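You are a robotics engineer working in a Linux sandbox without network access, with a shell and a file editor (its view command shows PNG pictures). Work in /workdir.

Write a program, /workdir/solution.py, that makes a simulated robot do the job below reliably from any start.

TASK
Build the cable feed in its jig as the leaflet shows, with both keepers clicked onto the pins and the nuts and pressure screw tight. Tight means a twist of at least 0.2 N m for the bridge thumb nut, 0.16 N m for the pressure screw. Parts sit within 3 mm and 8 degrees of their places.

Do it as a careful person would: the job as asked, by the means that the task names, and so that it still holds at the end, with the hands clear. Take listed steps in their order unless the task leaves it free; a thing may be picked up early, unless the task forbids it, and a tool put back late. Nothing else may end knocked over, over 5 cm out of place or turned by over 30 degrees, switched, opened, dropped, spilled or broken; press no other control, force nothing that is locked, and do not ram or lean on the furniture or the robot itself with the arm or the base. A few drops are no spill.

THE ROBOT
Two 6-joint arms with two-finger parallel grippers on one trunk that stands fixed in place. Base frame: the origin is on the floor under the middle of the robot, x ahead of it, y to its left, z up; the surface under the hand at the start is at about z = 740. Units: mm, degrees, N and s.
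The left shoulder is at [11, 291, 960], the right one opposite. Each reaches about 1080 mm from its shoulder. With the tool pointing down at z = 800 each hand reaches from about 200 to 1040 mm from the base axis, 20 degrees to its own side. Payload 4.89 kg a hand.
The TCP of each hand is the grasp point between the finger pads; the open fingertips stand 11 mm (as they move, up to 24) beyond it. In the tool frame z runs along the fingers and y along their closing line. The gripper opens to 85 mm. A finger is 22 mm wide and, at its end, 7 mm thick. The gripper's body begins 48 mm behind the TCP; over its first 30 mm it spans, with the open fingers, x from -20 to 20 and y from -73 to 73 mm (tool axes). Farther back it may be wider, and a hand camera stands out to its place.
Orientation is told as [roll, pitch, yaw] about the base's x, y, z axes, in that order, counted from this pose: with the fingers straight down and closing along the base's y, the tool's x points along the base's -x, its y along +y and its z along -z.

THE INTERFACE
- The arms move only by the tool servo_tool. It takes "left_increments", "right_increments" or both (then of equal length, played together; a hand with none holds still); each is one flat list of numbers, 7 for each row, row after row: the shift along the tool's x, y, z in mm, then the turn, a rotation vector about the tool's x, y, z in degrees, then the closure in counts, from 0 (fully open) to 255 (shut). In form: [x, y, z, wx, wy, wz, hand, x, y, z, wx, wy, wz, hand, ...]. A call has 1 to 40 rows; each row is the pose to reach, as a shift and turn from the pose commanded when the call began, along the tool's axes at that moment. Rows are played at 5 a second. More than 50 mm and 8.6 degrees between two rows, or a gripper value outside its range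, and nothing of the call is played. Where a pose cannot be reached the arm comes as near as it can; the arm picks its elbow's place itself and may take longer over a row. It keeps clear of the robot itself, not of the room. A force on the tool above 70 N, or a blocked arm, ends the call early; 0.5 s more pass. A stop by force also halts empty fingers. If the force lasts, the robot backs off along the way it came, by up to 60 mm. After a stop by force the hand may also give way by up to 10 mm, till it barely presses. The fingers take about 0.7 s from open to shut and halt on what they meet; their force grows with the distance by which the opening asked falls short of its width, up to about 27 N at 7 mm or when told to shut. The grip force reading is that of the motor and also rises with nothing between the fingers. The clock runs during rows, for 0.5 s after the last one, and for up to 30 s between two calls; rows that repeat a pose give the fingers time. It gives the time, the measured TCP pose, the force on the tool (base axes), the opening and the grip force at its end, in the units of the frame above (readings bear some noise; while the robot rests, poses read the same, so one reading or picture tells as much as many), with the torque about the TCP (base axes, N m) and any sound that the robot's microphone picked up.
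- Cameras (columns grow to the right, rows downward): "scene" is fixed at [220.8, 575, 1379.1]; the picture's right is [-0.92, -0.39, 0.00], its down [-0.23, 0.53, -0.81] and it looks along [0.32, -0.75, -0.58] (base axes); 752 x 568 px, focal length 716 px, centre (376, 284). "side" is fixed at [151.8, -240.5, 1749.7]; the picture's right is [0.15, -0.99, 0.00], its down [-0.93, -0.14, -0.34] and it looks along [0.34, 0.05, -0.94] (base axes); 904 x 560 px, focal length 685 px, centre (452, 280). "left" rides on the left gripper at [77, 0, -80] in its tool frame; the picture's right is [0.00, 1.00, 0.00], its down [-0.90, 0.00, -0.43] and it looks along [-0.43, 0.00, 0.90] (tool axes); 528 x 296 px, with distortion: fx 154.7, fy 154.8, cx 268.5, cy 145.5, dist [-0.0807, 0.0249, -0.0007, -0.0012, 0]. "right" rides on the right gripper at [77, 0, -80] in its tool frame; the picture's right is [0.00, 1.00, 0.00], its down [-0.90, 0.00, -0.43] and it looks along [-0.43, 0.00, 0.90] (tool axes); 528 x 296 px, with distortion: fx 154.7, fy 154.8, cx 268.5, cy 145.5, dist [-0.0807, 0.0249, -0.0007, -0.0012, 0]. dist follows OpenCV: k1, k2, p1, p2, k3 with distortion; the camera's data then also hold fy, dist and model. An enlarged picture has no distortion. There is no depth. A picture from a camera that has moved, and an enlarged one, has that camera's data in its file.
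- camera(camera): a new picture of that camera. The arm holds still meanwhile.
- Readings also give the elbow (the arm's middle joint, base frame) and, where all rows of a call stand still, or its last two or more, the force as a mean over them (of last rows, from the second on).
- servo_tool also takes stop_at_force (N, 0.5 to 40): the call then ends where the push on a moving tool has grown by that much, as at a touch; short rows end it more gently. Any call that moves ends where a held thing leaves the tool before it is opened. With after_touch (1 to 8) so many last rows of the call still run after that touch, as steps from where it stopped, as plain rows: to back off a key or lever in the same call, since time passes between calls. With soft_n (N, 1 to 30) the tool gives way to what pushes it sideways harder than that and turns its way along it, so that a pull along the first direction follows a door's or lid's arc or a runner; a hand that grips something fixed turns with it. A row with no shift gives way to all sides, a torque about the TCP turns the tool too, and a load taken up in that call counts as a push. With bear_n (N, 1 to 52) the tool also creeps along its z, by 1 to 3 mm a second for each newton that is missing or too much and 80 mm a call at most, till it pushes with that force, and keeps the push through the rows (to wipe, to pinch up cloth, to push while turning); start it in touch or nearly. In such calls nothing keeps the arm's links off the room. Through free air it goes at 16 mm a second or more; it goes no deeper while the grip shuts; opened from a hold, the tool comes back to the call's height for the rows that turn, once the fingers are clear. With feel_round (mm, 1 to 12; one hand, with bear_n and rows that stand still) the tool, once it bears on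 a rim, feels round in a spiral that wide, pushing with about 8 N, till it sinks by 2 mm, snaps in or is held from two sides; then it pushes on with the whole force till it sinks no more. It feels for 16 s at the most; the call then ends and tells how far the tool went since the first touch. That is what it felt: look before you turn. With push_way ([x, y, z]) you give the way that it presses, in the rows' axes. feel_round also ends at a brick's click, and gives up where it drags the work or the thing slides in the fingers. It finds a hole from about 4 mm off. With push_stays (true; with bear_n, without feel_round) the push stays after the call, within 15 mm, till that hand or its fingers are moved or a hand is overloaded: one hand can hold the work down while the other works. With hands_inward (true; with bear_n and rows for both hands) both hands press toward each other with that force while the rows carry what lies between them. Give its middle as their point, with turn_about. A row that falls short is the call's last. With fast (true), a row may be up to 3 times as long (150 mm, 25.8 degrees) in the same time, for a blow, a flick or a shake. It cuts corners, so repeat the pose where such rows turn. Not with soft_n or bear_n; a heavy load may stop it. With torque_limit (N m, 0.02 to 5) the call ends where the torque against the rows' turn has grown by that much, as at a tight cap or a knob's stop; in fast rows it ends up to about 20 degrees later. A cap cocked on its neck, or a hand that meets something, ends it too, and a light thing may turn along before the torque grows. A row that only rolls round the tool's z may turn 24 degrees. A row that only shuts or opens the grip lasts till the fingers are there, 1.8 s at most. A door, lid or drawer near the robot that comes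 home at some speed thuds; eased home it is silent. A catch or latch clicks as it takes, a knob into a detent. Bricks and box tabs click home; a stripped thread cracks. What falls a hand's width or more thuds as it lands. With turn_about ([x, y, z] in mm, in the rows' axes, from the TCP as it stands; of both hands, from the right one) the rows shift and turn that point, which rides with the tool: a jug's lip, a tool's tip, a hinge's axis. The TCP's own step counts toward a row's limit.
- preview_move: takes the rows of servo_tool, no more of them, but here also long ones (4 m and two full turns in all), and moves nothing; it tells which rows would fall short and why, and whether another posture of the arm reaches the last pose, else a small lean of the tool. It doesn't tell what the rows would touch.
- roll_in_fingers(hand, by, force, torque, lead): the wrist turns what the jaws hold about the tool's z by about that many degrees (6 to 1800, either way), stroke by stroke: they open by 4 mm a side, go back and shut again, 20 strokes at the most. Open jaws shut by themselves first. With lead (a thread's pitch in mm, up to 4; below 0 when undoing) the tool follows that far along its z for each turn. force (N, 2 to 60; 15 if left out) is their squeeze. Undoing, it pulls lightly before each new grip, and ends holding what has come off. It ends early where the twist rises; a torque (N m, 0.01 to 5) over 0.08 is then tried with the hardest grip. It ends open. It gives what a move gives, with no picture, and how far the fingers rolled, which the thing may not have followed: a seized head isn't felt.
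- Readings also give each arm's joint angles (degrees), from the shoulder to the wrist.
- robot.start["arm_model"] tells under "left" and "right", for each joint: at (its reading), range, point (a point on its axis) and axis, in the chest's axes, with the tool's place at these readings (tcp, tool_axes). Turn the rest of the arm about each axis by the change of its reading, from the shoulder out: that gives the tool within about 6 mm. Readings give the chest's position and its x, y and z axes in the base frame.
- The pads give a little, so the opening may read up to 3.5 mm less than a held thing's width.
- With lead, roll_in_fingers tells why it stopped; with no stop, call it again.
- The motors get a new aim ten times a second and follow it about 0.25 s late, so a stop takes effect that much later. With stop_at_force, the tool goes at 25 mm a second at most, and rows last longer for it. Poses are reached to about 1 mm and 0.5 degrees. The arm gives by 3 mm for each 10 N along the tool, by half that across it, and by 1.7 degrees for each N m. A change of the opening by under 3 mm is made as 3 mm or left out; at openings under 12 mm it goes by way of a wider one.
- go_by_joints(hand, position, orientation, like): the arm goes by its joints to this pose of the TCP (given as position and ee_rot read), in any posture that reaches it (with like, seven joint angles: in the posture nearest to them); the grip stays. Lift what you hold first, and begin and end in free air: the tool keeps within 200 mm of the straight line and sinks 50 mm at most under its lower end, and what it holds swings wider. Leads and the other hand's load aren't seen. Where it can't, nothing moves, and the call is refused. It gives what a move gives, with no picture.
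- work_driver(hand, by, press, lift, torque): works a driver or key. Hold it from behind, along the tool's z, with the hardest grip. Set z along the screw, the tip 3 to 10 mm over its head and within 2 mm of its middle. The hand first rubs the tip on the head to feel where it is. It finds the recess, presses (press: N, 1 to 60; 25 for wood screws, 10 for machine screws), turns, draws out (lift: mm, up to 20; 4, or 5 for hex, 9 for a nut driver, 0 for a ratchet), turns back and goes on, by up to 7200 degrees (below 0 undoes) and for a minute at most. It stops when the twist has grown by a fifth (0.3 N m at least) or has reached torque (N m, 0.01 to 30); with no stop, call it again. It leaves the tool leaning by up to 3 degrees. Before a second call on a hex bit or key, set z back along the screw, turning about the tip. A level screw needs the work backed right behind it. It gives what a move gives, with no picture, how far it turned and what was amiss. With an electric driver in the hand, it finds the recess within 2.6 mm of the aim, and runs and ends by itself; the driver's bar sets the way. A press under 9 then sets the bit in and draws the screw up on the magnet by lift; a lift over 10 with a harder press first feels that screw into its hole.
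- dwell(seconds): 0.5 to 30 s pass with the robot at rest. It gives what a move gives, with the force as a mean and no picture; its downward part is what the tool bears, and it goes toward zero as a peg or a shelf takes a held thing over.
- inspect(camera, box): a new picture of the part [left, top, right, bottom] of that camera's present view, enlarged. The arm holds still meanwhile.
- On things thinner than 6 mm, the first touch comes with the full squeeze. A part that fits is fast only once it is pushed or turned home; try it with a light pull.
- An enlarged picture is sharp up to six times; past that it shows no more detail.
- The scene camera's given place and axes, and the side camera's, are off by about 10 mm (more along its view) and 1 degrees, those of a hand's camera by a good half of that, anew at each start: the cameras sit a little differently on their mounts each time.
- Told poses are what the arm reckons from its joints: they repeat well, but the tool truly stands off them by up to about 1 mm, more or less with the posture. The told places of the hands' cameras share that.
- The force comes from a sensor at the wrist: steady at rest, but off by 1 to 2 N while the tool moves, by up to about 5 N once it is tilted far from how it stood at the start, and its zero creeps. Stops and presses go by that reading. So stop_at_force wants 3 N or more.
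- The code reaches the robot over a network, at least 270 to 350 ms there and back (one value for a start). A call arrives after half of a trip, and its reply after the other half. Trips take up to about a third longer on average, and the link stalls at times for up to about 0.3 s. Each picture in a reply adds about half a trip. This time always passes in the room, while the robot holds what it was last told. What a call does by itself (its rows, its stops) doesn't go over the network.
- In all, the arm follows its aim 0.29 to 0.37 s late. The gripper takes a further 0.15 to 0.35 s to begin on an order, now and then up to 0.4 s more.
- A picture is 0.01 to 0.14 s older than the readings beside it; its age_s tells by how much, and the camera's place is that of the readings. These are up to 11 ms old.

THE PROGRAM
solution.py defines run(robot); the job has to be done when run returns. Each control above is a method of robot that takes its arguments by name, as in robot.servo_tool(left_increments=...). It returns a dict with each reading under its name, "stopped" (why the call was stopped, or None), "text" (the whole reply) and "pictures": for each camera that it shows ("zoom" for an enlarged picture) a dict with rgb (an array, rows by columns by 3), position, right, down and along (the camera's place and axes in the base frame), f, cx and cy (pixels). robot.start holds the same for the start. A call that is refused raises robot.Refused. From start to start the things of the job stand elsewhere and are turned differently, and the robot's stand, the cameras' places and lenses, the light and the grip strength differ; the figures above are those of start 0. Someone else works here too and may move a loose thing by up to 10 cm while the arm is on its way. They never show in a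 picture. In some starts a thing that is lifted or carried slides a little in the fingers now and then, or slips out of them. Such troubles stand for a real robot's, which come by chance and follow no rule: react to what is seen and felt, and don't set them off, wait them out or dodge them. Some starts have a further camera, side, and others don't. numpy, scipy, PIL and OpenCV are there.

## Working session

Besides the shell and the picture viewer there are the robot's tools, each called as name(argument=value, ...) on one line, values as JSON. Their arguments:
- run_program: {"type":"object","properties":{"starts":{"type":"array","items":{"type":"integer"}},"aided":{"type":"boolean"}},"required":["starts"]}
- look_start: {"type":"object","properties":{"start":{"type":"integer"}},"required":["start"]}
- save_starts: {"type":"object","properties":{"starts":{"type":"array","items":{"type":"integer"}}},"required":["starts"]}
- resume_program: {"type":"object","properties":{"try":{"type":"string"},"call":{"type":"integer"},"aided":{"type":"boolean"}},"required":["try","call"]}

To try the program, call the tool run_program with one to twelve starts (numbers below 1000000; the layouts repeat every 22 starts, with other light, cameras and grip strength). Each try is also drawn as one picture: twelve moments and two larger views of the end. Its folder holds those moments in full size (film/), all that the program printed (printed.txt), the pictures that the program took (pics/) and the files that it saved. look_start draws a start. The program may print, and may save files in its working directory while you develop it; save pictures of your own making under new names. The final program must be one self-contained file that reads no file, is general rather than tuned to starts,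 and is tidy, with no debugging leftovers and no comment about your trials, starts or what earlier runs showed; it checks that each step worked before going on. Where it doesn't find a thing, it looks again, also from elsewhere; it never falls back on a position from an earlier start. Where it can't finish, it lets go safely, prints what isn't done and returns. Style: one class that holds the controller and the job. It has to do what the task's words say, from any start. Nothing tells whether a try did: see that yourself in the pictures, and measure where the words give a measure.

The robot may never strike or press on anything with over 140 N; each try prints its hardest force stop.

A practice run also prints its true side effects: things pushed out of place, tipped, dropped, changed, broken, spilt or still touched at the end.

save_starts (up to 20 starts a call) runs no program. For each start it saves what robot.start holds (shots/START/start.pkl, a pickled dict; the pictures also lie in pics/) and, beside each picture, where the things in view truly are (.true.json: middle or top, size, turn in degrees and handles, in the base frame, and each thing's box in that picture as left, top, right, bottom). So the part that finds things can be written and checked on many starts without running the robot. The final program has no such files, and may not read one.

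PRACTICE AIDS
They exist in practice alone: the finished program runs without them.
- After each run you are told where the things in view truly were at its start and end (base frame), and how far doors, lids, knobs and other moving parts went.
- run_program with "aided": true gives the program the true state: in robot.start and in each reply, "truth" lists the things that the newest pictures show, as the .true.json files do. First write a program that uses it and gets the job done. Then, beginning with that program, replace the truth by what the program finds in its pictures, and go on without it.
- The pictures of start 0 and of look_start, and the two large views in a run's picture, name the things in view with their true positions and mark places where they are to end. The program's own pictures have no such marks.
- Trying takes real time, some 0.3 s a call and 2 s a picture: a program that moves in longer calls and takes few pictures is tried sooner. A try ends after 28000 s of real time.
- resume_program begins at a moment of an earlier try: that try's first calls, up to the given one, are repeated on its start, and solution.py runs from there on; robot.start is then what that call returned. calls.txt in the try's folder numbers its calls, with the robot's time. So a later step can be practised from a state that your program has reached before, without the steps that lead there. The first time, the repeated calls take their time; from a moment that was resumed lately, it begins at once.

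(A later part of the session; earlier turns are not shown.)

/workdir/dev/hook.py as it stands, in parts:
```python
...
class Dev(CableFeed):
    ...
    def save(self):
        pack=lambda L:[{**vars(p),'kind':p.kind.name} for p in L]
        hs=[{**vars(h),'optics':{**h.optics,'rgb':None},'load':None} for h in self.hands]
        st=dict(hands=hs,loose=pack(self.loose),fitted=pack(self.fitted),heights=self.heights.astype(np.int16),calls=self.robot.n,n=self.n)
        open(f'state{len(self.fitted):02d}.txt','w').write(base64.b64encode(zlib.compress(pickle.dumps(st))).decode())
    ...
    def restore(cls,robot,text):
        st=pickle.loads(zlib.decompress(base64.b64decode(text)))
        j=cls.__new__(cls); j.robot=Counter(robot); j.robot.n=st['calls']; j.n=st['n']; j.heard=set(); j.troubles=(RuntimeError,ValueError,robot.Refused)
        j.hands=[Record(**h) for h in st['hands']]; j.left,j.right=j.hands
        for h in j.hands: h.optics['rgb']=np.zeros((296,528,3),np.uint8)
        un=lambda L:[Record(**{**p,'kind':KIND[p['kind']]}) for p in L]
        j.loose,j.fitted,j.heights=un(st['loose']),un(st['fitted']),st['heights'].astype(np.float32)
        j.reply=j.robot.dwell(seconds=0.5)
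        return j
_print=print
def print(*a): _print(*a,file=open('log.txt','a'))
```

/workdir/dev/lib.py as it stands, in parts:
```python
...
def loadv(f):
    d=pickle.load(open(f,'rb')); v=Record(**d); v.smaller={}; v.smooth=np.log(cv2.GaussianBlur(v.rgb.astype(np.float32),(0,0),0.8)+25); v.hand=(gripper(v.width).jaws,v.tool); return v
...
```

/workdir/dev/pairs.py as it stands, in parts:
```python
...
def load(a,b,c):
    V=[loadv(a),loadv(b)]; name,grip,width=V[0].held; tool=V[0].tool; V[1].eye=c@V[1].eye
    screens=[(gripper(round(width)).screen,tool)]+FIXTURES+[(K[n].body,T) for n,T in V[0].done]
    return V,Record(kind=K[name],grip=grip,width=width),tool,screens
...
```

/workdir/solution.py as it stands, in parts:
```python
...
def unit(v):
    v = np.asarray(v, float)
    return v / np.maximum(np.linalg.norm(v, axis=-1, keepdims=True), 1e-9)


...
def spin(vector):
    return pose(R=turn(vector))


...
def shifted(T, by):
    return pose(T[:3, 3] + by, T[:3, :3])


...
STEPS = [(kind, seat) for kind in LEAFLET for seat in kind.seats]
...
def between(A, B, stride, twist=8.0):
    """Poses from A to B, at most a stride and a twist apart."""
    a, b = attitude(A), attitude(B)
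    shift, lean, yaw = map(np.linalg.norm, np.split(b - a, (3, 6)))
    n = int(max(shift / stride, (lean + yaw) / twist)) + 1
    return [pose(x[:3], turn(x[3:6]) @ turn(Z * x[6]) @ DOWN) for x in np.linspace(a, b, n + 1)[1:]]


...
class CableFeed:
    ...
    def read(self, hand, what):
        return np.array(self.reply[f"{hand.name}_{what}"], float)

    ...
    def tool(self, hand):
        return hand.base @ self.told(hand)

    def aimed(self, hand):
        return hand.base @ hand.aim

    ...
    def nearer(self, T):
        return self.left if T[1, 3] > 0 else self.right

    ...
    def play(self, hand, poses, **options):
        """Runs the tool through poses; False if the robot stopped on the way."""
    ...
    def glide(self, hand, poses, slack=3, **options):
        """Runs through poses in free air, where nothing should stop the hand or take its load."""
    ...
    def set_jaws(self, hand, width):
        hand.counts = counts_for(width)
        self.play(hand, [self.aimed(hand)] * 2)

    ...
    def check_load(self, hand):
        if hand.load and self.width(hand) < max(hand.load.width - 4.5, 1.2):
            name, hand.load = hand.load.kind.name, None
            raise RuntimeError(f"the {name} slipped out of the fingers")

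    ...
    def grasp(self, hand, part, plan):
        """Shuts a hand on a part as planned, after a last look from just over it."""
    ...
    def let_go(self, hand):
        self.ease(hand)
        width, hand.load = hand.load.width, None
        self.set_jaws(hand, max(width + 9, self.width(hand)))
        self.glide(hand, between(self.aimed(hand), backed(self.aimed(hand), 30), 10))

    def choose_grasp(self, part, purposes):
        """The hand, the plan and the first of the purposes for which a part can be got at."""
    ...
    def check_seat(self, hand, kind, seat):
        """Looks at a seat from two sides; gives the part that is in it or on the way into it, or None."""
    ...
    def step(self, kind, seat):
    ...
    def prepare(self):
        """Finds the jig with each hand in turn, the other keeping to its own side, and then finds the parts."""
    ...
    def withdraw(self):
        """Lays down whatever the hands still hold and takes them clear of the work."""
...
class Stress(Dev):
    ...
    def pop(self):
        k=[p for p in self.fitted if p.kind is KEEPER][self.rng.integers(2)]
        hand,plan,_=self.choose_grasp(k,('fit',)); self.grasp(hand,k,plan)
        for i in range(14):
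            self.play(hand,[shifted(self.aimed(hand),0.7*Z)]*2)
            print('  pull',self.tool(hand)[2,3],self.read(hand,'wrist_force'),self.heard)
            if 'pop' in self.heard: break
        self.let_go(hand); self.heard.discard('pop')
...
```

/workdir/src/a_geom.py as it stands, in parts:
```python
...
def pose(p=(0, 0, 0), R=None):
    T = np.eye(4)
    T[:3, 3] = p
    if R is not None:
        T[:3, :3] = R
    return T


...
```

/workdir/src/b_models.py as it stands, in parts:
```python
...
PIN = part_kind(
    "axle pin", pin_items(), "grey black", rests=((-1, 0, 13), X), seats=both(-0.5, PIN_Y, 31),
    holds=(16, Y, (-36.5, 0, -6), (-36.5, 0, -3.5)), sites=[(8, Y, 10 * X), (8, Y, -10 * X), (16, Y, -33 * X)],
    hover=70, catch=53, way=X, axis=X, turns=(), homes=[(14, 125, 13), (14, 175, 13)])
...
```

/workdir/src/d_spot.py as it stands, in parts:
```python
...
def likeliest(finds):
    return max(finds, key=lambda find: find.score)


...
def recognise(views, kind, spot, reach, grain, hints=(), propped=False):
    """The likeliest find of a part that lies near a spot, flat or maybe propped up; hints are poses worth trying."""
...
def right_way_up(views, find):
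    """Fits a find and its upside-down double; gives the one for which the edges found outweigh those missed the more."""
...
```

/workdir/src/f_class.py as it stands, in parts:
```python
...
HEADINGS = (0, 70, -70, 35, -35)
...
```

View /workdir/pics/m.png

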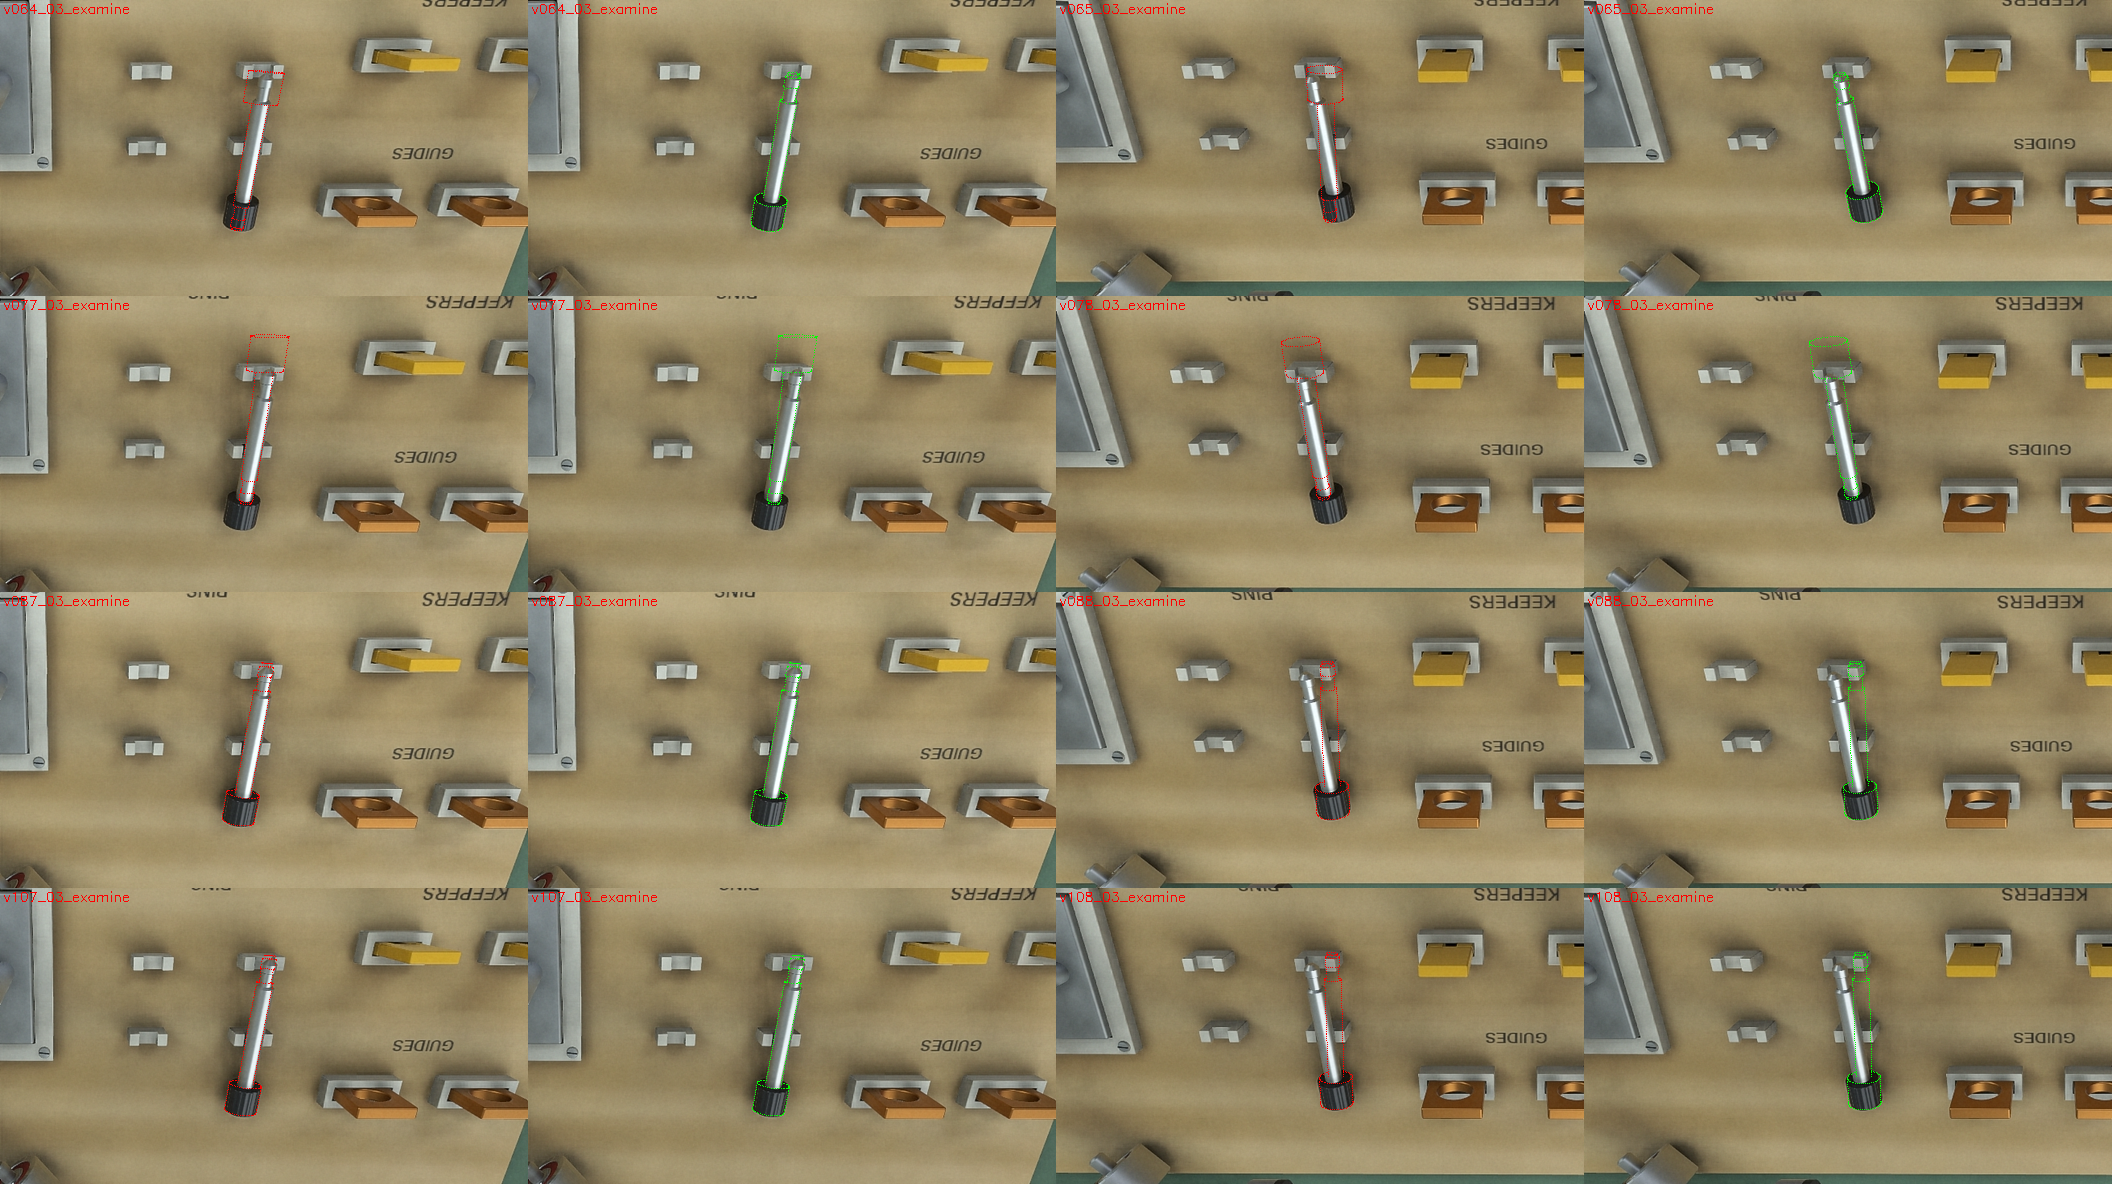

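```bash
cd /workdir && export OMP_NUM_THREADS=1 OPENBLAS_NUM_THREADS=1; cat > dev/t_pinflip.py <<'EOF'
from lib import *
for n in (64,77,87,97,107):
    V=[loadv(glob.glob(f'runs/020_start32/v{n+i:03d}_*')[0]) for i in (0,1)]
    f=recognise(V,PIN,V[0].point[:2],9,0.6)
    if f.score<0.75: f=likeliest([f,recognise(V,PIN,V[0].point[:2],9,0.6,propped=True)])
    b=right_way_up(V,f)
    print(V[0].name,V[0].point,b.pose[:3,3],b.pose[:3,0],b.found,b.score)
EOF
python3 dev/t_pinflip.py; cat dev/h_job.py; cat build.py
```

```text
v064_03_examine [ 33.07 175.05  12.46] [ 33.94 174.85  12.54] [-0.99 -0.    0.13] 0.7195927724804242 0.6889449916862191
v077_03_examine [ 31.3  177.38   5.91] [ 31.23 175.4   13.21] [-0.99 -0.01  0.15] 0.729929179904787 0.70087650814105
v087_03_examine [ 30.2  176.8    8.91] [ 30.96 175.24  13.22] [-0.99 -0.    0.15] 0.7138923712333899 0.66567032168539
v097_03_examine [ 30.49 175.98   5.91] [ 31.35 175.27  13.27] [-0.99 -0.01  0.15] 0.7199713569444957 0.6743123617929998
v107_03_examine [ 30.96 175.36  11.86] [ 31.36 175.42  13.17] [-0.99 -0.    0.14] 0.7344847248806741 0.6861157349183471
def run(robot):
    j=Dev.restore(robot,STATE) if STATE else Dev(robot)
    t0=time.time()
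    try:
        if not STATE: j.prepare()
        for kind,seat in STEPS[len(j.fitted):UNTIL]:
            j.reply=j.robot.dwell(seconds=0.5); j.save(); j.tag=f'{len(j.fitted):02d}'
            print('=== step',len(j.fitted),kind.name,'call',j.robot.n,'clock',j.reply['clock'],'real',round(time.time()-t0))
            j.step(kind,seat)
        j.reply=j.robot.dwell(seconds=0.5); j.save()
        print('=== end call',j.robot.n)
    except Exception:
        print(traceback.format_exc()); _print('FAILED at',len(j.fitted))
    j.withdraw()
"""python3 build.py [dev/harness.py [UNTIL [statefile]]]  -> solution.py"""
import sys,glob,re,pickle,zlib,base64
src=''.join(open(f).read() for f in sorted(glob.glob('/workdir/src/*.py')))
if len(sys.argv)>1:
    state=open(sys.argv[3]).read() if len(sys.argv)>3 else ''
    if state: print('resume at call',pickle.loads(zlib.decompress(base64.b64decode(state)))['calls'])
    src+='\n'+open('/workdir/dev/hook.py').read()+f'\nUNTIL={sys.argv[2] if len(sys.argv)>2 else 99}\nSTATE={state!r}\n'+open(sys.argv[1]).read()
else:
    src=''.join(l for l in src.splitlines(True) if '# DEV' not in l)
open('/workdir/solution.py','w').write(src)
```

```bash
cd /workdir && grep -h -B1 "slipped out" runs/01[5-9]_*/log.txt runs/020_*/log.txt | grep -E "call|twin|meeting|clasp|watch" | cut -c1-190 | head -50; echo; grep -c "slipped out" runs/01[5-9]_*/log.txt runs/020_*/log.txt | tr '\n' ' '; echo; grep -h "held thing left" runs/022_*/log.txt | cut -c1-100
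```

```text
  call 556 right {} at [ -70.   -363.88  122.11] off aim [ -70.   -363.88  -16.71] F [-0.7  0.  -0.7] w 0.0 | stopped in row 4 (right hand): the held thing left the tool; the commanded pose 
  call 93 left {} at [-134.53  231.83   72.48] off aim [-0.78 -0.23 -0.39] F [ 0.4  0.  -0.3] w 0.0 | stopped in row 4 (left hand): the held thing left the tool; the commanded pose is now th
  call 498 right {} at [  80.96 -347.8   124.42] off aim [  80.96 -290.8   -60.81] F [-0.4  1.   0.2] w 0.0 | stopped in row 4 (right hand): the held thing left the tool; the commanded pose 
  call 470 right {} at [-105.79 -316.49  200.49] off aim [-105.79 -373.49   15.25] F [-0.6 -0.3  0.8] w 0.0 | stopped in row 7 (right hand): the held thing left the tool; the commanded pose 
  call 687 right {} at [ -69.63 -356.18  196.78] off aim [ -69.63 -356.18   57.95] F [-0.4 -1.7  0.5] w 0.0 | stopped in row 8 (right hand): the held thing left the tool; the commanded pose 
  call 154 left {} at [-68.26  75.57 186.09] off aim [ 44.74  96.57 136.95] F [-0.4 -0.2  0.7] w 0.0 | stopped in row 11 (left hand): the held thing left the tool; the commanded pose is now 
  call 153 left {} at [-23.7  173.55 186.14] off aim [ 89.3  194.55 137.  ] F [-0.1  0.1  0.1] w 0.0 | stopped in row 8 (left hand): the held thing left the tool; the commanded pose is now t
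  call 189 left {} at [ 41.21 175.66 194.26] off aim [151.21  96.34 -50.92] F [ 0.1  0.2 -0.4] w 0.0 | stopped in row 7 (left hand): the held thing left the tool; the commanded pose is now t
  call 545 left {} at [113.28  63.37  72.77] off aim [1.04 0.19 0.3 ] F [ 0.4  0.7 -0.7] w 0.0 | stopped in row 4 (left hand): the held thing left the tool; the commanded pose is now the 
  call 684 right {} at [  80.53 -310.11  189.86] off aim [  80.53 -310.11   51.04] F [-0.1 -0.6 -0.5] w 0.0 | stopped in row 8 (right hand): the held thing left the tool; the commanded pose 
  call 717 right {} at [  82.03 -326.94   52.65] off aim [ 0.21 -0.46 -0.49] F [-0.5 -0.3  0.2] w 0.0 | stopped in row 4 (right hand): the held thing left the tool; the commanded pose is now
  call 395 right {} at [-125.04 -172.06   49.54] off aim [ 0.43 -0.14  0.17] F [-0.3 -0.6 -1. ] w 35.7 | stopped in row 4 (right hand): the held thing left the tool; the commanded pose is no
  call 488 right {} at [ -32.83 -185.23  161.15] off aim [ -32.83 -242.23  -24.08] F [ 0.2 -1.  -0.9] w 0.0 | stopped in row 5 (right hand): the held thing left the tool; the commanded pose 

runs/015_start9/log.txt:0 runs/016_start0/log.txt:0 runs/017_start25/log.txt:0 runs/017_start26/log.txt:0 runs/017_start27/log.txt:0 runs/017_start28/log.txt:0 runs/017_start31/log.txt:0 runs/017_start33/log.txt:0 runs/017_start34/log.txt:0 runs/017_start36/log.txt:0 runs/017_start37/log.txt:0 runs/017_start40/log.txt:0 runs/017_start41/log.txt:0 runs/017_start42/log.txt:1 runs/018_start33/log.txt:0 runs/019_start44/log.txt:0 runs/019_start48/log.txt:2 runs/019_start49/log.txt:1 runs/019_start51/log.txt:0 runs/019_start53/log.txt:0 runs/019_start56/log.txt:1 runs/019_start59/log.txt:1 runs/019_start63/log.txt:0 runs/020_start23/log.txt:0 runs/020_start24/log.txt:0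 runs/020_start30/log.txt:0 runs/020_start32/log.txt:5 runs/020_start35/log.txt:0 runs/020_start38/log.txt:0 runs/020_start39/log.txt:0 runs/020_start43/log.txt:2 
  call 191 left {} at [-78.29  54.63 185.69] off aim [ 34.71  75.63 136.54] F [0.7 0.5 0.6] w 0.0 | 
  call 95 left {} at [-75.04 237.11 158.55] off aim [-75.04 258.11  52.33] F [ 0.   0.1 -0.2] w 0.0 
  call 408 left {} at [-12.2  299.57  62.82] off aim [-0.4  -0.08 -0.32] F [-1.2  0.8  0.6] w 0.0 | 
  call 673 right {} at [-128.97 -250.48  130.08] off aim [-0.18 -0.05  0.08] F [-1.  -0.5  0.2] w 0.
  call 1076 right {} at [-112.88 -182.36   64.88] off aim [0.23 0.06 0.41] F [-0.5  0.4  0.3] w 0.0 
  call 1274 right {} at [115.39 -85.73 149.6 ] off aim [ 115.39 -142.73  -24.3 ] F [-0.1  0.5  0.5] 
  call 566 left {} at [-14.16 160.05 222.  ] off aim [ 95.84  85.91 -32.14] F [-0.2 -0.7  0.5] w 0.0
  call 692 left {} at [100.28 313.49  48.66] off aim [0.63 0.15 0.09] F [ 0.6 -1.7 -0.7] w 0.0 | sto
  call 923 right {} at [ 73.02 -67.91  64.06] off aim [ 0.27  0.53 -0.39] F [ 0.  1. -2.] w 0.0 | st
  call 1218 right {} at [  23.51 -159.18  132.75] off aim [ 0.03 -0.28  0.16] F [-0.3  1.2 -1.4] w 0
  call 516 left {} at [ 78.81 293.72  74.64] off aim [ 178.81 -136.28 -235.96] F [ 0.3  0.3 -0.4] w 
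```

```bash
cd /workdir && python3 - <<'EOF'
s=open('dev/hook.py').read()
s=s.replace("j.heard=set();","j.heard=set(); j.headings=itertools.cycle(HEADINGS);")
open('dev/hook.py','w').write(s)
EOF
cat > dev/h_stress.py <<'EOF'
class Late(Exception): pass
class Stress(Dev):
    drops=0
    def attempt(self,*a):
        if time.time()-self.t0>5600: raise Late()
        return Dev.attempt(self,*a)
    def pick_up(self,part,purposes):
        hand,purpose=Dev.pick_up(self,part,purposes)
        if self.drops>0:
            self.drops-=1
            T=self.aimed(hand); up=self.rng.choice([0,40,90,140,140]); flat=T[:3,3]*(1,1,0)
            toward=-unit(flat)*self.rng.uniform(0,max(min(np.linalg.norm(flat)-125,150),0))*(up>100)
            self.glide(hand,between(T,shifted(T,up*Z),25)+between(shifted(T,up*Z),shifted(T,up*Z+toward),30))
            print('DROP',part.kind.name,up,self.tool(hand)[:3,3])
            self.set_jaws(hand,hand.load.width+8); hand.counts=255
            self.play(hand,between(self.aimed(hand),shifted(self.aimed(hand),40*Z),20)); self.set_jaws(hand,0)
            self.check_load(hand)
        return hand,purpose
    def twist(self):
        p=self.fitted.pop()
        try:
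            hand=self.nearer(p.pose); part=self.check_seat(hand,p.kind,p.pose)
            hand,plan,_=self.choose_grasp(part,('fit',)); self.grasp(hand,part,plan)
            self.reply=self.robot.dwell(seconds=0.5); t0=self.read(hand,'torque')[2]; out=[]
            for i in range(8):
                self.play(hand,[self.aimed(hand)@spin(Z*0.7)]*3); out.append(round(self.read(hand,'torque')[2]-t0,2))
                if abs(out[-1])>1.3*p.kind.twist: break
            print('TWIST',p.kind.name,out)
            self.let_go(hand)
        except RuntimeError as e: print('TWIST failed',e)
        self.fitted.append(p)
def run(robot):
    j=Stress(robot); j.rng=np.random.default_rng(int(robot.start['pictures']['scene']['rgb'].sum()))
    j.t0=t0=time.time()
    try:
        j.prepare()
        for kind,seat in STEPS:
            j.reply=j.robot.dwell(seconds=0.5); j.save(); n=len(j.fitted); j.tag=f'{n:02d}'
            print('=== step',n,kind.name,'call',j.robot.n,'clock',j.reply['clock'],'real',round(time.time()-t0))
            j.drops=int(j.rng.random()<0.55)
            j.step(kind,seat)
            if kind.twist: j.twist()
        print('=== end call',j.robot.n)
    except Exception:
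        print(traceback.format_exc()); _print('FAILED at',len(j.fitted))
    j.withdraw()
EOF
python3 build.py dev/h_stress.py && python3 -c "
import solution"
```

```text
(no output)
```

run_program(starts=[66,70,71,73,75,76,78,79], aided=true)

```text
start 66: the program ran to its end; ended at 2622 s after 991 calls; force stops 0; side effects: none; picture: runs/023_start66/film.png
truly, at the start (base frame, mm): lower roller middle [658.0, 68.0, 775.0], turned 141.0 degrees; axle pin middle [574.0, 20.0, 770.0], turned -90.0 degrees; cable guide middle [620.0, 130.0, 774.0], turned -90.0 degrees; spring sleeve middle [649.0, -160.0, 784.0], turned 122.0 degrees; post bushing middle [573.0, -350.0, 769.0], turned -21.0 degrees; lower roller middle [379.0, 129.0, 758.0], turned 63.0 degrees; axle pin middle [574.0, 70.0, 770.0], turned -90.0 degrees; cable guide middle [620.0, 188.0, 774.0], turned -90.0 degrees; spring sleeve middle [566.0, -208.0, 784.0], turned 31.0 degrees; post bushing middle [733.0, -312.0, 752.0], turned 82.0 degrees; roller yoke middle [432.0, -225.0, 769.0], turned 117.0 degrees; top roller middle [661.0, -27.0, 775.0], turned -2.0 degrees; roller hood middle [458.0, -451.0, 762.0], turned -65.0 degrees; feed bridge middle [645.0, -290.0, 770.0], turned -90.0 degrees; pin keeper middle [550.0, 130.0, 776.0], turned -90.0 degrees; bridge thumb nut middle [609.0, -434.0, 765.0], turned -94.0 degrees
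truly, at the end (base frame, mm): lower roller middle [704.0, 106.0, 758.0], turned 91.0 degrees; axle pin middle [559.0, -84.0, 788.0], turned -90.0 degrees; cable guide middle [578.0, -104.0, 803.0], turned -90.0 degrees; spring sleeve middle [560.0, -48.0, 794.0], turned 127.0 degrees; post bushing middle [560.0, -161.0, 835.0], turned -19.0 degrees; lower roller middle [561.0, -126.0, 787.0], turned -90.0 degrees; axle pin middle [559.0, -126.0, 788.0], turned -91.0 degrees; cable guide middle [542.0, -104.0, 803.0], turned -90.0 degrees; spring sleeve middle [560.0, -162.0, 794.0], turned 74.0 degrees; post bushing middle [561.0, -48.0, 835.0], turned -176.0 degrees; roller yoke middle [561.0, -104.0, 833.0], turned 90.0 degrees; top roller middle [561.0, -104.0, 831.0], turned 89.0 degrees; roller hood middle [561.0, -104.0, 847.0], turned -91.0 degrees; feed bridge middle [560.0, -104.0, 870.0], turned -91.0 degrees; pin keeper middle [589.0, -84.0, 799.0], turned -90.0 degrees; bridge thumb nut middle [560.0, -48.0, 881.0], turned -17.0 degrees

start 70: the program ran to its end; ended at 1062 s after 340 calls; force stops 0; side effects: none; picture: runs/023_start70/film.png
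truly, at the start (base frame, mm): lower roller middle [421.0, 36.0, 775.0], turned -139.0 degrees; axle pin middle [524.0, 70.0, 770.0], turned -90.0 degrees; cable guide middle [570.0, 180.0, 774.0], turned -90.0 degrees; spring sleeve middle [613.0, -343.0, 784.0], turned -90.0 degrees; post bushing middle [681.0, -207.0, 752.0], turned -55.0 degrees; lower roller middle [376.0, 177.0, 775.0], turned 145.0 degrees; axle pin middle [524.0, 120.0, 770.0], turned -90.0 degrees; cable guide middle [570.0, 238.0, 774.0], turned -90.0 degrees; spring sleeve middle [568.0, -340.0, 784.0], turned -1.0 degrees; post bushing middle [591.0, -403.0, 752.0], turned -167.0 degrees; roller yoke middle [407.0, -215.0, 769.0], turned -90.0 degrees; top roller middle [322.0, 112.0, 758.0], turned 135.0 degrees; roller hood middle [423.0, -400.0, 762.0], turned -127.0 degrees; feed bridge middle [595.0, -240.0, 770.0], turned -90.0 degrees; pin keeper middle [500.0, 180.0, 776.0], turned -90.0 degrees; bridge thumb nut middle [463.0, -251.0, 765.0], turned -5.0 degrees
truly, at the end (base frame, mm): lower roller middle [510.0, -34.0, 787.0], turned -90.0 degrees; axle pin middle [528.0, 40.0, 763.0], turned 91.0 degrees; cable guide middle [570.0, 180.0, 774.0], turned -90.0 degrees; spring sleeve middle [613.0, -343.0, 784.0], turned -90.0 degrees; post bushing middle [681.0, -207.0, 752.0], turned -55.0 degrees; lower roller middle [444.0, 102.0, 775.0], turned -9.0 degrees; axle pin middle [524.0, 120.0, 770.0], turned -90.0 degrees; cable guide middle [570.0, 238.0, 774.0], turned -90.0 degrees; spring sleeve middle [568.0, -340.0, 784.0], turned -1.0 degrees; post bushing middle [591.0, -403.0, 752.0], turned -167.0 degrees; roller yoke middle [407.0, -215.0, 769.0], turned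 -90.0 degrees; top roller middle [322.0, 112.0, 758.0], turned 135.0 degrees; roller hood middle [423.0, -400.0, 762.0], turned -127.0 degrees; feed bridge middle [595.0, -240.0, 770.0], turned -90.0 degrees; pin keeper middle [500.0, 180.0, 776.0], turned -90.0 degrees; bridge thumb nut middle [463.0, -251.0, 765.0], turned -5.0 degrees
FAILED at 2

start 71: the program ran to its end; ended at 2833 s after 1126 calls; force stops 0; side effects: none; picture: runs/023_start71/film.png
truly, at the start (base frame, mm): lower roller middle [774.0, 116.0, 775.0], turned 42.0 degrees; axle pin middle [674.0, 170.0, 770.0], turned -90.0 degrees; cable guide middle [720.0, 280.0, 774.0], turned -90.0 degrees; spring sleeve middle [537.0, -7.0, 784.0], turned -81.0 degrees; post bushing middle [589.0, -310.0, 752.0], turned 10.0 degrees; lower roller middle [812.0, 332.0, 750.0], turned -124.0 degrees; axle pin middle [674.0, 220.0, 770.0], turned -90.0 degrees; cable guide middle [720.0, 338.0, 774.0], turned -90.0 degrees; spring sleeve middle [725.0, -13.0, 784.0], turned -167.0 degrees; post bushing middle [556.0, -272.0, 769.0], turned 179.0 degrees; roller yoke middle [541.0, -138.0, 769.0], turned 87.0 degrees; top roller middle [589.0, 55.0, 775.0], turned -101.0 degrees; roller hood middle [687.0, -320.0, 750.0], turned -31.0 degrees; feed bridge middle [745.0, -140.0, 770.0], turned -90.0 degrees; pin keeper middle [650.0, 280.0, 776.0], turned -90.0 degrees; bridge thumb nut middle [604.0, -243.0, 765.0], turned 38.0 degrees
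truly, at the end (base frame, mm): lower roller middle [661.0, 66.0, 787.0], turned 90.0 degrees; axle pin middle [659.0, 66.0, 788.0], turned -90.0 degrees; cable guide middle [678.0, 45.0, 803.0], turned -90.0 degrees; spring sleeve middle [660.0, -12.0, 794.0], turned -85.0 degrees; post bushing middle [660.0, -12.0, 835.0], turned -65.0 degrees; lower roller middle [661.0, 24.0, 787.0], turned 89.0 degrees; axle pin middle [659.0, 24.0, 788.0], turned -91.0 degrees; cable guide middle [642.0, 45.0, 803.0], turned -90.0 degrees; spring sleeve middle [660.0, 102.0, 794.0], turned -148.0 degrees; post bushing middle [660.0, 102.0, 835.0], turned -173.0 degrees; roller yoke middle [660.0, 45.0, 833.0], turned -90.0 degrees; top roller middle [660.0, 45.0, 831.0], turned 90.0 degrees; roller hood middle [660.0, 45.0, 847.0], turned 90.0 degrees; feed bridge middle [660.0, 45.0, 870.0], turned -90.0 degrees; pin keeper middle [689.0, 66.0, 799.0], turned -90.0 degrees; bridge thumb nut middle [660.0, 102.0, 881.0], turned -4.0 degrees
FAILED at 18

start 73: the program ran to its end; ended at 2369 s after 1026 calls; force stops 0; side effects: none; picture: runs/023_start73/film.png
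truly, at the start (base frame, mm): lower roller middle [366.0, 246.0, 775.0], turned -111.0 degrees; axle pin middle [524.0, 170.0, 770.0], turned -90.0 degrees; cable guide middle [570.0, 280.0, 774.0], turned -90.0 degrees; spring sleeve middle [530.0, -178.0, 784.0], turned -121.0 degrees; post bushing middle [442.0, -221.0, 769.0], turned 78.0 degrees; lower roller middle [664.0, 189.0, 750.0], turned 134.0 degrees; axle pin middle [524.0, 220.0, 770.0], turned -90.0 degrees; cable guide middle [570.0, 338.0, 774.0], turned -90.0 degrees; spring sleeve middle [534.0, -108.0, 784.0], turned -134.0 degrees; post bushing middle [581.0, -32.0, 769.0], turned 143.0 degrees; roller yoke middle [404.0, -94.0, 769.0], turned -60.0 degrees; top roller middle [395.0, 63.0, 775.0], turned 166.0 degrees; roller hood middle [425.0, -320.0, 750.0], turned -135.0 degrees; feed bridge middle [595.0, -140.0, 770.0], turned -90.0 degrees; pin keeper middle [500.0, 280.0, 776.0], turned -90.0 degrees; bridge thumb nut middle [498.0, -319.0, 748.0], turned -179.0 degrees
truly, at the end (base frame, mm): lower roller middle [511.0, 24.0, 787.0], turned 90.0 degrees; axle pin middle [509.0, 67.0, 788.0], turned -90.0 degrees; cable guide middle [528.0, 46.0, 803.0], turned 90.0 degrees; spring sleeve middle [510.0, -11.0, 794.0], turned -133.0 degrees; post bushing middle [442.0, -221.0, 769.0], turned 78.0 degrees; lower roller middle [510.0, 55.0, 805.0], turned -90.0 degrees; axle pin middle [510.0, 24.0, 788.0], turned -90.0 degrees; cable guide middle [492.0, 46.0, 803.0], turned -90.0 degrees; spring sleeve middle [510.0, 103.0, 794.0], turned -134.0 degrees; post bushing middle [581.0, -32.0, 769.0], turned 143.0 degrees; roller yoke middle [511.0, 43.0, 833.0], turned -90.0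 degrees; top roller middle [445.0, 437.0, 758.0], turned -139.0 degrees; roller hood middle [425.0, -320.0, 750.0], turned -135.0 degrees; feed bridge middle [595.0, -140.0, 770.0], turned -90.0 degrees; pin keeper middle [539.0, 67.0, 799.0], turned -90.0 degrees; bridge thumb nut middle [498.0, -319.0, 748.0], turned -179.0 degrees
FAILED at 11

start 75: the program ran to its end; ended at 1824 s after 675 calls; force stops 0; side effects: none; picture: runs/023_start75/film.png
truly, at the start (base frame, mm): lower roller middle [291.0, 42.0, 758.0], turned -31.0 degrees; axle pin middle [524.0, 70.0, 770.0], turned -90.0 degrees; cable guide middle [570.0, 180.0, 774.0], turned -90.0 degrees; spring sleeve middle [535.0, -413.0, 767.0], turned 35.0 degrees; post bushing middle [516.0, -243.0, 769.0], turned -124.0 degrees; lower roller middle [663.0, 92.0, 750.0], turned 97.0 degrees; axle pin middle [524.0, 120.0, 770.0], turned -90.0 degrees; cable guide middle [570.0, 238.0, 774.0], turned -90.0 degrees; spring sleeve middle [496.0, -284.0, 784.0], turned 177.0 degrees; post bushing middle [431.0, -419.0, 752.0], turned 130.0 degrees; roller yoke middle [391.0, -134.0, 769.0], turned -62.0 degrees; top roller middle [340.0, 138.0, 758.0], turned 31.0 degrees; roller hood middle [422.0, -323.0, 767.0], turned 100.0 degrees; feed bridge middle [595.0, -240.0, 770.0], turned -90.0 degrees; pin keeper middle [500.0, 180.0, 776.0], turned -90.0 degrees; bridge thumb nut middle [387.0, -237.0, 765.0], turned -127.0 degrees
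truly, at the end (base frame, mm): lower roller middle [511.0, -34.0, 787.0], turned 90.0 degrees; axle pin middle [509.0, -34.0, 788.0], turned -90.0 degrees; cable guide middle [570.0, 180.0, 774.0], turned -90.0 degrees; spring sleeve middle [481.0, -265.0, 767.0], turned 62.0 degrees; post bushing middle [516.0, -243.0, 769.0], turned -124.0 degrees; lower roller middle [511.0, -76.0, 787.0], turned 90.0 degrees; axle pin middle [509.0, -76.0, 788.0], turned -90.0 degrees; cable guide middle [570.0, 238.0, 774.0], turned -90.0 degrees; spring sleeve middle [510.0, 2.0, 794.0], turned 171.0 degrees; post bushing middle [431.0, -419.0, 752.0], turned 130.0 degrees; roller yoke middle [671.0, -429.0, 752.0], turned 0.0 degrees; top roller middle [340.0, 138.0, 758.0], turned 31.0 degrees; roller hood middle [422.0, -323.0, 767.0], turned 100.0 degrees; feed bridge middle [595.0, -240.0, 770.0], turned -90.0 degrees; pin keeper middle [539.0, -34.0, 799.0], turned -90.0 degrees; bridge thumb nut middle [387.0, -237.0, 765.0], turned -127.0 degrees
FAILED at 7

start 76: the program ran to its end; ended at 2919 s after 1136 calls; force stops 0; side effects: none; picture: runs/023_start76/film.png
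truly, at the start (base frame, mm): lower roller middle [283.0, 211.0, 758.0], turned -38.0 degrees; axle pin middle [474.0, 170.0, 770.0], turned -90.0 degrees; cable guide middle [520.0, 280.0, 774.0], turned -90.0 degrees; spring sleeve middle [427.0, -85.0, 784.0], turned -90.0 degrees; post bushing middle [563.0, -14.0, 769.0], turned -157.0 degrees; lower roller middle [286.0, 74.0, 758.0], turned -61.0 degrees; axle pin middle [474.0, 220.0, 770.0], turned -90.0 degrees; cable guide middle [520.0, 338.0, 774.0], turned -90.0 degrees; spring sleeve middle [488.0, -65.0, 784.0], turned -139.0 degrees; post bushing middle [375.0, -222.0, 769.0], turned 176.0 degrees; roller yoke middle [361.0, -54.0, 769.0], turned 78.0 degrees; top roller middle [572.0, 108.0, 775.0], turned 129.0 degrees; roller hood middle [543.0, -268.0, 767.0], turned 53.0 degrees; feed bridge middle [545.0, -140.0, 770.0], turned -90.0 degrees; pin keeper middle [450.0, 280.0, 776.0], turned -90.0 degrees; bridge thumb nut middle [399.0, -281.0, 765.0], turned -5.0 degrees
truly, at the end (base frame, mm): lower roller middle [461.0, 24.0, 787.0], turned -90.0 degrees; axle pin middle [459.0, 23.0, 788.0], turned -90.0 degrees; cable guide middle [479.0, 45.0, 803.0], turned -90.0 degrees; spring sleeve middle [460.0, -12.0, 794.0], turned -103.0 degrees; post bushing middle [460.0, 102.0, 835.0], turned -135.0 degrees; lower roller middle [461.0, 66.0, 787.0], turned 90.0 degrees; axle pin middle [459.0, 66.0, 788.0], turned -90.0 degrees; cable guide middle [442.0, 44.0, 803.0], turned -90.0 degrees; spring sleeve middle [461.0, 102.0, 794.0], turned -137.0 degrees; post bushing middle [460.0, -12.0, 835.0], turned 3.0 degrees; roller yoke middle [460.0, 45.0, 833.0], turned -90.0 degrees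; top roller middle [460.0, 45.0, 831.0], turned 90.0 degrees; roller hood middle [460.0, 45.0, 847.0], turned -90.0 degrees; feed bridge middle [460.0, 45.0, 870.0], turned -90.0 degrees; pin keeper middle [489.0, 66.0, 799.0], turned -90.0 degrees; bridge thumb nut middle [460.0, 102.0, 881.0], turned -65.0 degrees
FAILED at 17

start 78: the program ran to its end; ended at 2988 s after 1153 calls; force stops 0; side effects: feed top was dropped, not set down; feed nut0 was dropped, not set down; feed hood was dropped, not set down; feed nut1 was dropped, not set down; picture: runs/023_start78/film.png
truly, at the start (base frame, mm): lower roller middle [534.0, 218.0, 775.0], turned -62.0 degrees; axle pin middle [674.0, 120.0, 770.0], turned -90.0 degrees; cable guide middle [720.0, 230.0, 774.0], turned -90.0 degrees; spring sleeve middle [665.0, -369.0, 767.0], turned 42.0 degrees; post bushing middle [719.0, -303.0, 769.0], turned -22.0 degrees; lower roller middle [485.0, 56.0, 758.0], turned -143.0 degrees; axle pin middle [674.0, 170.0, 770.0], turned -90.0 degrees; cable guide middle [720.0, 288.0, 774.0], turned -90.0 degrees; spring sleeve middle [596.0, -57.0, 784.0], turned -173.0 degrees; post bushing middle [746.0, -85.0, 769.0], turned -10.0 degrees; roller yoke middle [557.0, -165.0, 769.0], turned -90.0 degrees; top roller middle [470.0, 161.0, 758.0], turned -145.0 degrees; roller hood middle [591.0, -354.0, 761.0], turned -132.0 degrees; feed bridge middle [745.0, -190.0, 770.0], turned -90.0 degrees; pin keeper middle [650.0, 230.0, 776.0], turned -90.0 degrees; bridge thumb nut middle [626.0, -156.0, 765.0], turned -93.0 degrees
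truly, at the end (base frame, mm): lower roller middle [661.0, -26.0, 787.0], turned -90.0 degrees; axle pin middle [659.0, 16.0, 788.0], turned -90.0 degrees; cable guide middle [678.0, -5.0, 803.0], turned 90.0 degrees; spring sleeve middle [661.0, 52.0, 794.0], turned 43.0 degrees; post bushing middle [660.0, -62.0, 835.0], turned -28.0 degrees; lower roller middle [661.0, 16.0, 787.0], turned -90.0 degrees; axle pin middle [659.0, -26.0, 788.0], turned -90.0 degrees; cable guide middle [642.0, -4.0, 803.0], turned -90.0 degrees; spring sleeve middle [660.0, -62.0, 794.0], turned 29.0 degrees; post bushing middle [661.0, 52.0, 835.0], turned -17.0 degrees; roller yoke middle [661.0, -4.0, 833.0], turned -90.0 degrees; top roller middle [660.0, -4.0, 831.0], turned 90.0 degrees; roller hood middle [661.0, -5.0, 847.0], turned 90.0 degrees; feed bridge middle [660.0, -5.0, 870.0], turned -90.0 degrees; pin keeper middle [689.0, 16.0, 799.0], turned -90.0 degrees; bridge thumb nut middle [660.0, 52.0, 881.0], turned 14.0 degrees
FAILED at 18

start 79: the program ran to its end; ended at 2594 s after 887 calls; force stops 0; side effects: feed bridge was dropped, not set down; feed hood was dropped, not set down; feed yoke was dropped, not set down; feed roller0 was dropped, not set down; picture: runs/023_start79/film.png
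truly, at the start (base frame, mm): lower roller middle [626.0, 67.0, 775.0], turned -138.0 degrees; axle pin middle [574.0, 120.0, 770.0], turned -90.0 degrees; cable guide middle [620.0, 230.0, 774.0], turned -90.0 degrees; spring sleeve middle [550.0, -221.0, 784.0], turned 174.0 degrees; post bushing middle [479.0, -218.0, 769.0], turned 140.0 degrees; lower roller middle [420.0, 180.0, 775.0], turned -31.0 degrees; axle pin middle [574.0, 170.0, 770.0], turned -90.0 degrees; cable guide middle [620.0, 288.0, 774.0], turned -90.0 degrees; spring sleeve middle [478.0, -262.0, 784.0], turned 93.0 degrees; post bushing middle [731.0, -263.0, 752.0], turned -41.0 degrees; roller yoke middle [458.0, -93.0, 769.0], turned 91.0 degrees; top roller middle [373.0, 61.0, 758.0], turned -155.0 degrees; roller hood middle [491.0, -344.0, 764.0], turned -126.0 degrees; feed bridge middle [645.0, -190.0, 770.0], turned -90.0 degrees; pin keeper middle [550.0, 230.0, 776.0], turned -90.0 degrees; bridge thumb nut middle [431.0, -231.0, 765.0], turned -45.0 degrees
truly, at the end (base frame, mm): lower roller middle [626.0, 66.0, 775.0], turned -129.0 degrees; axle pin middle [559.0, 15.0, 788.0], turned -90.0 degrees; cable guide middle [578.0, -5.0, 803.0], turned -90.0 degrees; spring sleeve middle [560.0, 51.0, 794.0], turned 179.0 degrees; post bushing middle [560.0, 52.0, 835.0], turned 135.0 degrees; lower roller middle [561.0, -26.0, 787.0], turned -90.0 degrees; axle pin middle [559.0, -26.0, 788.0], turned -90.0 degrees; cable guide middle [542.0, -5.0, 803.0], turned -90.0 degrees; spring sleeve middle [560.0, -63.0, 794.0], turned 95.0 degrees; post bushing middle [560.0, -62.0, 835.0], turned -155.0 degrees; roller yoke middle [560.0, -6.0, 833.0], turned 90.0 degrees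; top roller middle [561.0, -6.0, 831.0], turned -90.0 degrees; roller hood middle [560.0, -5.0, 847.0], turned 89.0 degrees; feed bridge middle [560.0, -5.0, 870.0], turned -90.0 degrees; pin keeper middle [589.0, 16.0, 799.0], turned -90.0 degrees; bridge thumb nut middle [560.0, 52.0, 881.0], turned -96.0 degrees
```

```bash
cd /workdir; for s in 66 70 71 73 75 76 78 79; do echo "##### $s"; grep -E "^===|Trouble|DROP|Error|Late|TWIST" runs/023_start$s/log.txt | sed -E 's/=== step ([0-9]+).*real ([0-9]+)/|\1@\2/; s/Trouble: the //; s/ slipped out of the fingers./ SLIP/; s/DROP [a-z ]+([0-9]+) \[.*/D\1/' | tr '\n' ' ' | fold -w 2500; echo; done
```

```text
##### 66
|0@585 D90 lower roller SLIP |1@634 D0 lower roller SLIP |2@1005 |3@1099 D140 axle pin SLIP |4@1460 |5@1549 |6@1649 |7@1744 D90 spring sleeve SLIP |8@2047 |9@2157 |10@2229 |11@2341 top roller is not in its place. |12@2449 |13@2609 |14@2710 D140 roller hood SLIP |15@2950 D0 feed bridge SLIP |16@3179 D0 thumb nut SLIP thumb nut is no longer where it was. TWIST thumb nut [0.17, 0.17, 0.2, 0.2, 0.2, 0.19, 0.25, 0.24] |17@3903 D40 thumb nut SLIP TWIST thumb nut [0.22, 0.2, 0.19, 0.17, 0.21, 0.22, 0.21, 0.22] |18@4589 TWIST pressure screw [0.24] === end call 990 
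##### 70
|0@586 D90 lower roller SLIP |1@986 D140 lower roller SLIP |2@1038 D140 axle pin SLIP axle pin cannot be got at. axle pin cannot be got at. axle pin cannot be got at. axle pin cannot be got at. axle pin cannot be got at. axle pin cannot be got at. axle pin cannot be got at.     raise RuntimeError(f"the {kind.name} could not be fitted") RuntimeError: the axle pin could not be fitted 
##### 71
|0@575 D0 lower roller SLIP |1@913 D140 lower roller SLIP |2@1187 |3@1391 |4@1493 D0 pin keeper SLIP |5@1845 D0 pin keeper SLIP |6@2153 D140 spring sleeve SLIP |7@2416 |8@2504 D0 cable guide SLIP |9@2759 D140 cable guide SLIP |10@3116 D90 roller yoke SLIP |11@3421 D90 top roller SLIP |12@3707 |13@3798 |14@3889 D140 roller hood SLIP |15@4143 D90 feed bridge SLIP |16@4364 TWIST thumb nut [0.08, 0.14, 0.12, 0.09, 0.08, 0.11, 0.16, 0.14] |17@5090 TWIST thumb nut [0.11, 0.12, 0.19, 0.15, 0.2, 0.17, 0.22, 0.25] |18@5736     if time.time()-self.t0>5600: raise Late() <run_path>.Late 
##### 73
|0@580 D140 lower roller SLIP fingers missed the lower roller. |1@923 |2@1041 |3@1177 D90 axle pin SLIP |4@1507 D90 pin keeper SLIP |5@1874 D140 pin keeper SLIP |6@2249 |7@2341 |8@2426 D40 cable guide SLIP |9@2784 |10@2872 D90 roller yoke SLIP |11@3177 D140 top roller SLIP top roller is not in its place. top roller does not go in. top roller does not go in. top roller does not go in. top roller does not go in. top roller does not go in. top roller does not go in.     raise RuntimeError(f"the {kind.name} could not be fitted") RuntimeError: the top roller could not be fitted 
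##### 75
|0@595 D40 lower roller SLIP |1@864 D40 lower roller SLIP lower roller is no longer where it was. |2@1400 |3@1583 D40 axle pin SLIP |4@1932 |5@2030 D0 pin keeper SLIP |6@2295 |7@2387 D140 spring sleeve SLIP spring sleeve cannot be got at. spring sleeve cannot be got at. spring sleeve cannot be got at. spring sleeve cannot be got at. spring sleeve cannot be got at. spring sleeve cannot be got at. spring sleeve cannot be got at.     raise RuntimeError(f"the {kind.name} could not be fitted") RuntimeError: the spring sleeve could not be fitted 
##### 76
|0@604 |1@701 |2@793 axle pin SLIP left hand was held up. left hand was held up. left hand was held up. left hand was held up. axle pin SLIP |3@1481 D140 axle pin SLIP |4@1842 D140 pin keeper SLIP |5@2153 D90 pin keeper SLIP |6@2487 D0 spring sleeve SLIP |7@2796 D40 spring sleeve SLIP |8@3055 D140 cable guide SLIP |9@3408 D140 cable guide SLIP |10@3733 |11@3867 D40 top roller SLIP |12@4094 |13@4205 post bushing SLIP post bushing is no longer where it was. |14@4667 D40 roller hood SLIP |15@4891 |16@5015 D0 thumb nut SLIP TWIST thumb nut [0.14, 0.2, 0.17, 0.17, 0.14, 0.19, 0.19, 0.17] |17@5845     if time.time()-self.t0>5600: raise Late() <run_path>.Late 
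##### 78
|0@540 |1@632 D0 lower roller SLIP |2@998 |3@1168 |4@1280 D0 pin keeper SLIP |5@1560 |6@1659 |7@1758 D90 spring sleeve SLIP |8@2081 D0 cable guide SLIP cable guide is no longer where it was. |9@2670 D90 cable guide SLIP |10@3009 |11@3112 D140 top roller SLIP |12@3337 |13@3433 |14@3526 D140 roller hood SLIP |15@3824 D40 feed bridge SLIP |16@4037 D140 thumb nut SLIP TWIST thumb nut [0.13, 0.18, 0.18, 0.19, 0.18, 0.23, 0.2, 0.2] |17@4828 D140 thumb nut SLIP TWIST thumb nut [0.29] |18@5584 D40 pressure screw SLIP     if time.time()-self.t0>5600: raise Late() <run_path>.Late 
##### 79
|0@619 D140 lower roller SLIP |1@671 |2@752 |3@857 D140 axle pin SLIP |4@1191 |5@1284 |6@1384 |7@1481 D0 spring sleeve SLIP |8@1801 |9@1905 |10@2013 D140 roller yoke SLIP |11@2373 |12@2456 |13@2557 |14@2719 D140 roller hood SLIP |15@3031 D90 feed bridge SLIP |16@3288 TWIST thumb nut [0.19, 0.13, 0.1, 0.13, 0.16, 0.13, 0.14, 0.13] |17@3968 TWIST thumb nut [0.14, 0.14, 0.13, 0.12, 0.15, 0.14, 0.16, 0.08] |18@4582 TWIST pressure screw [0.24] === end call 886 
```

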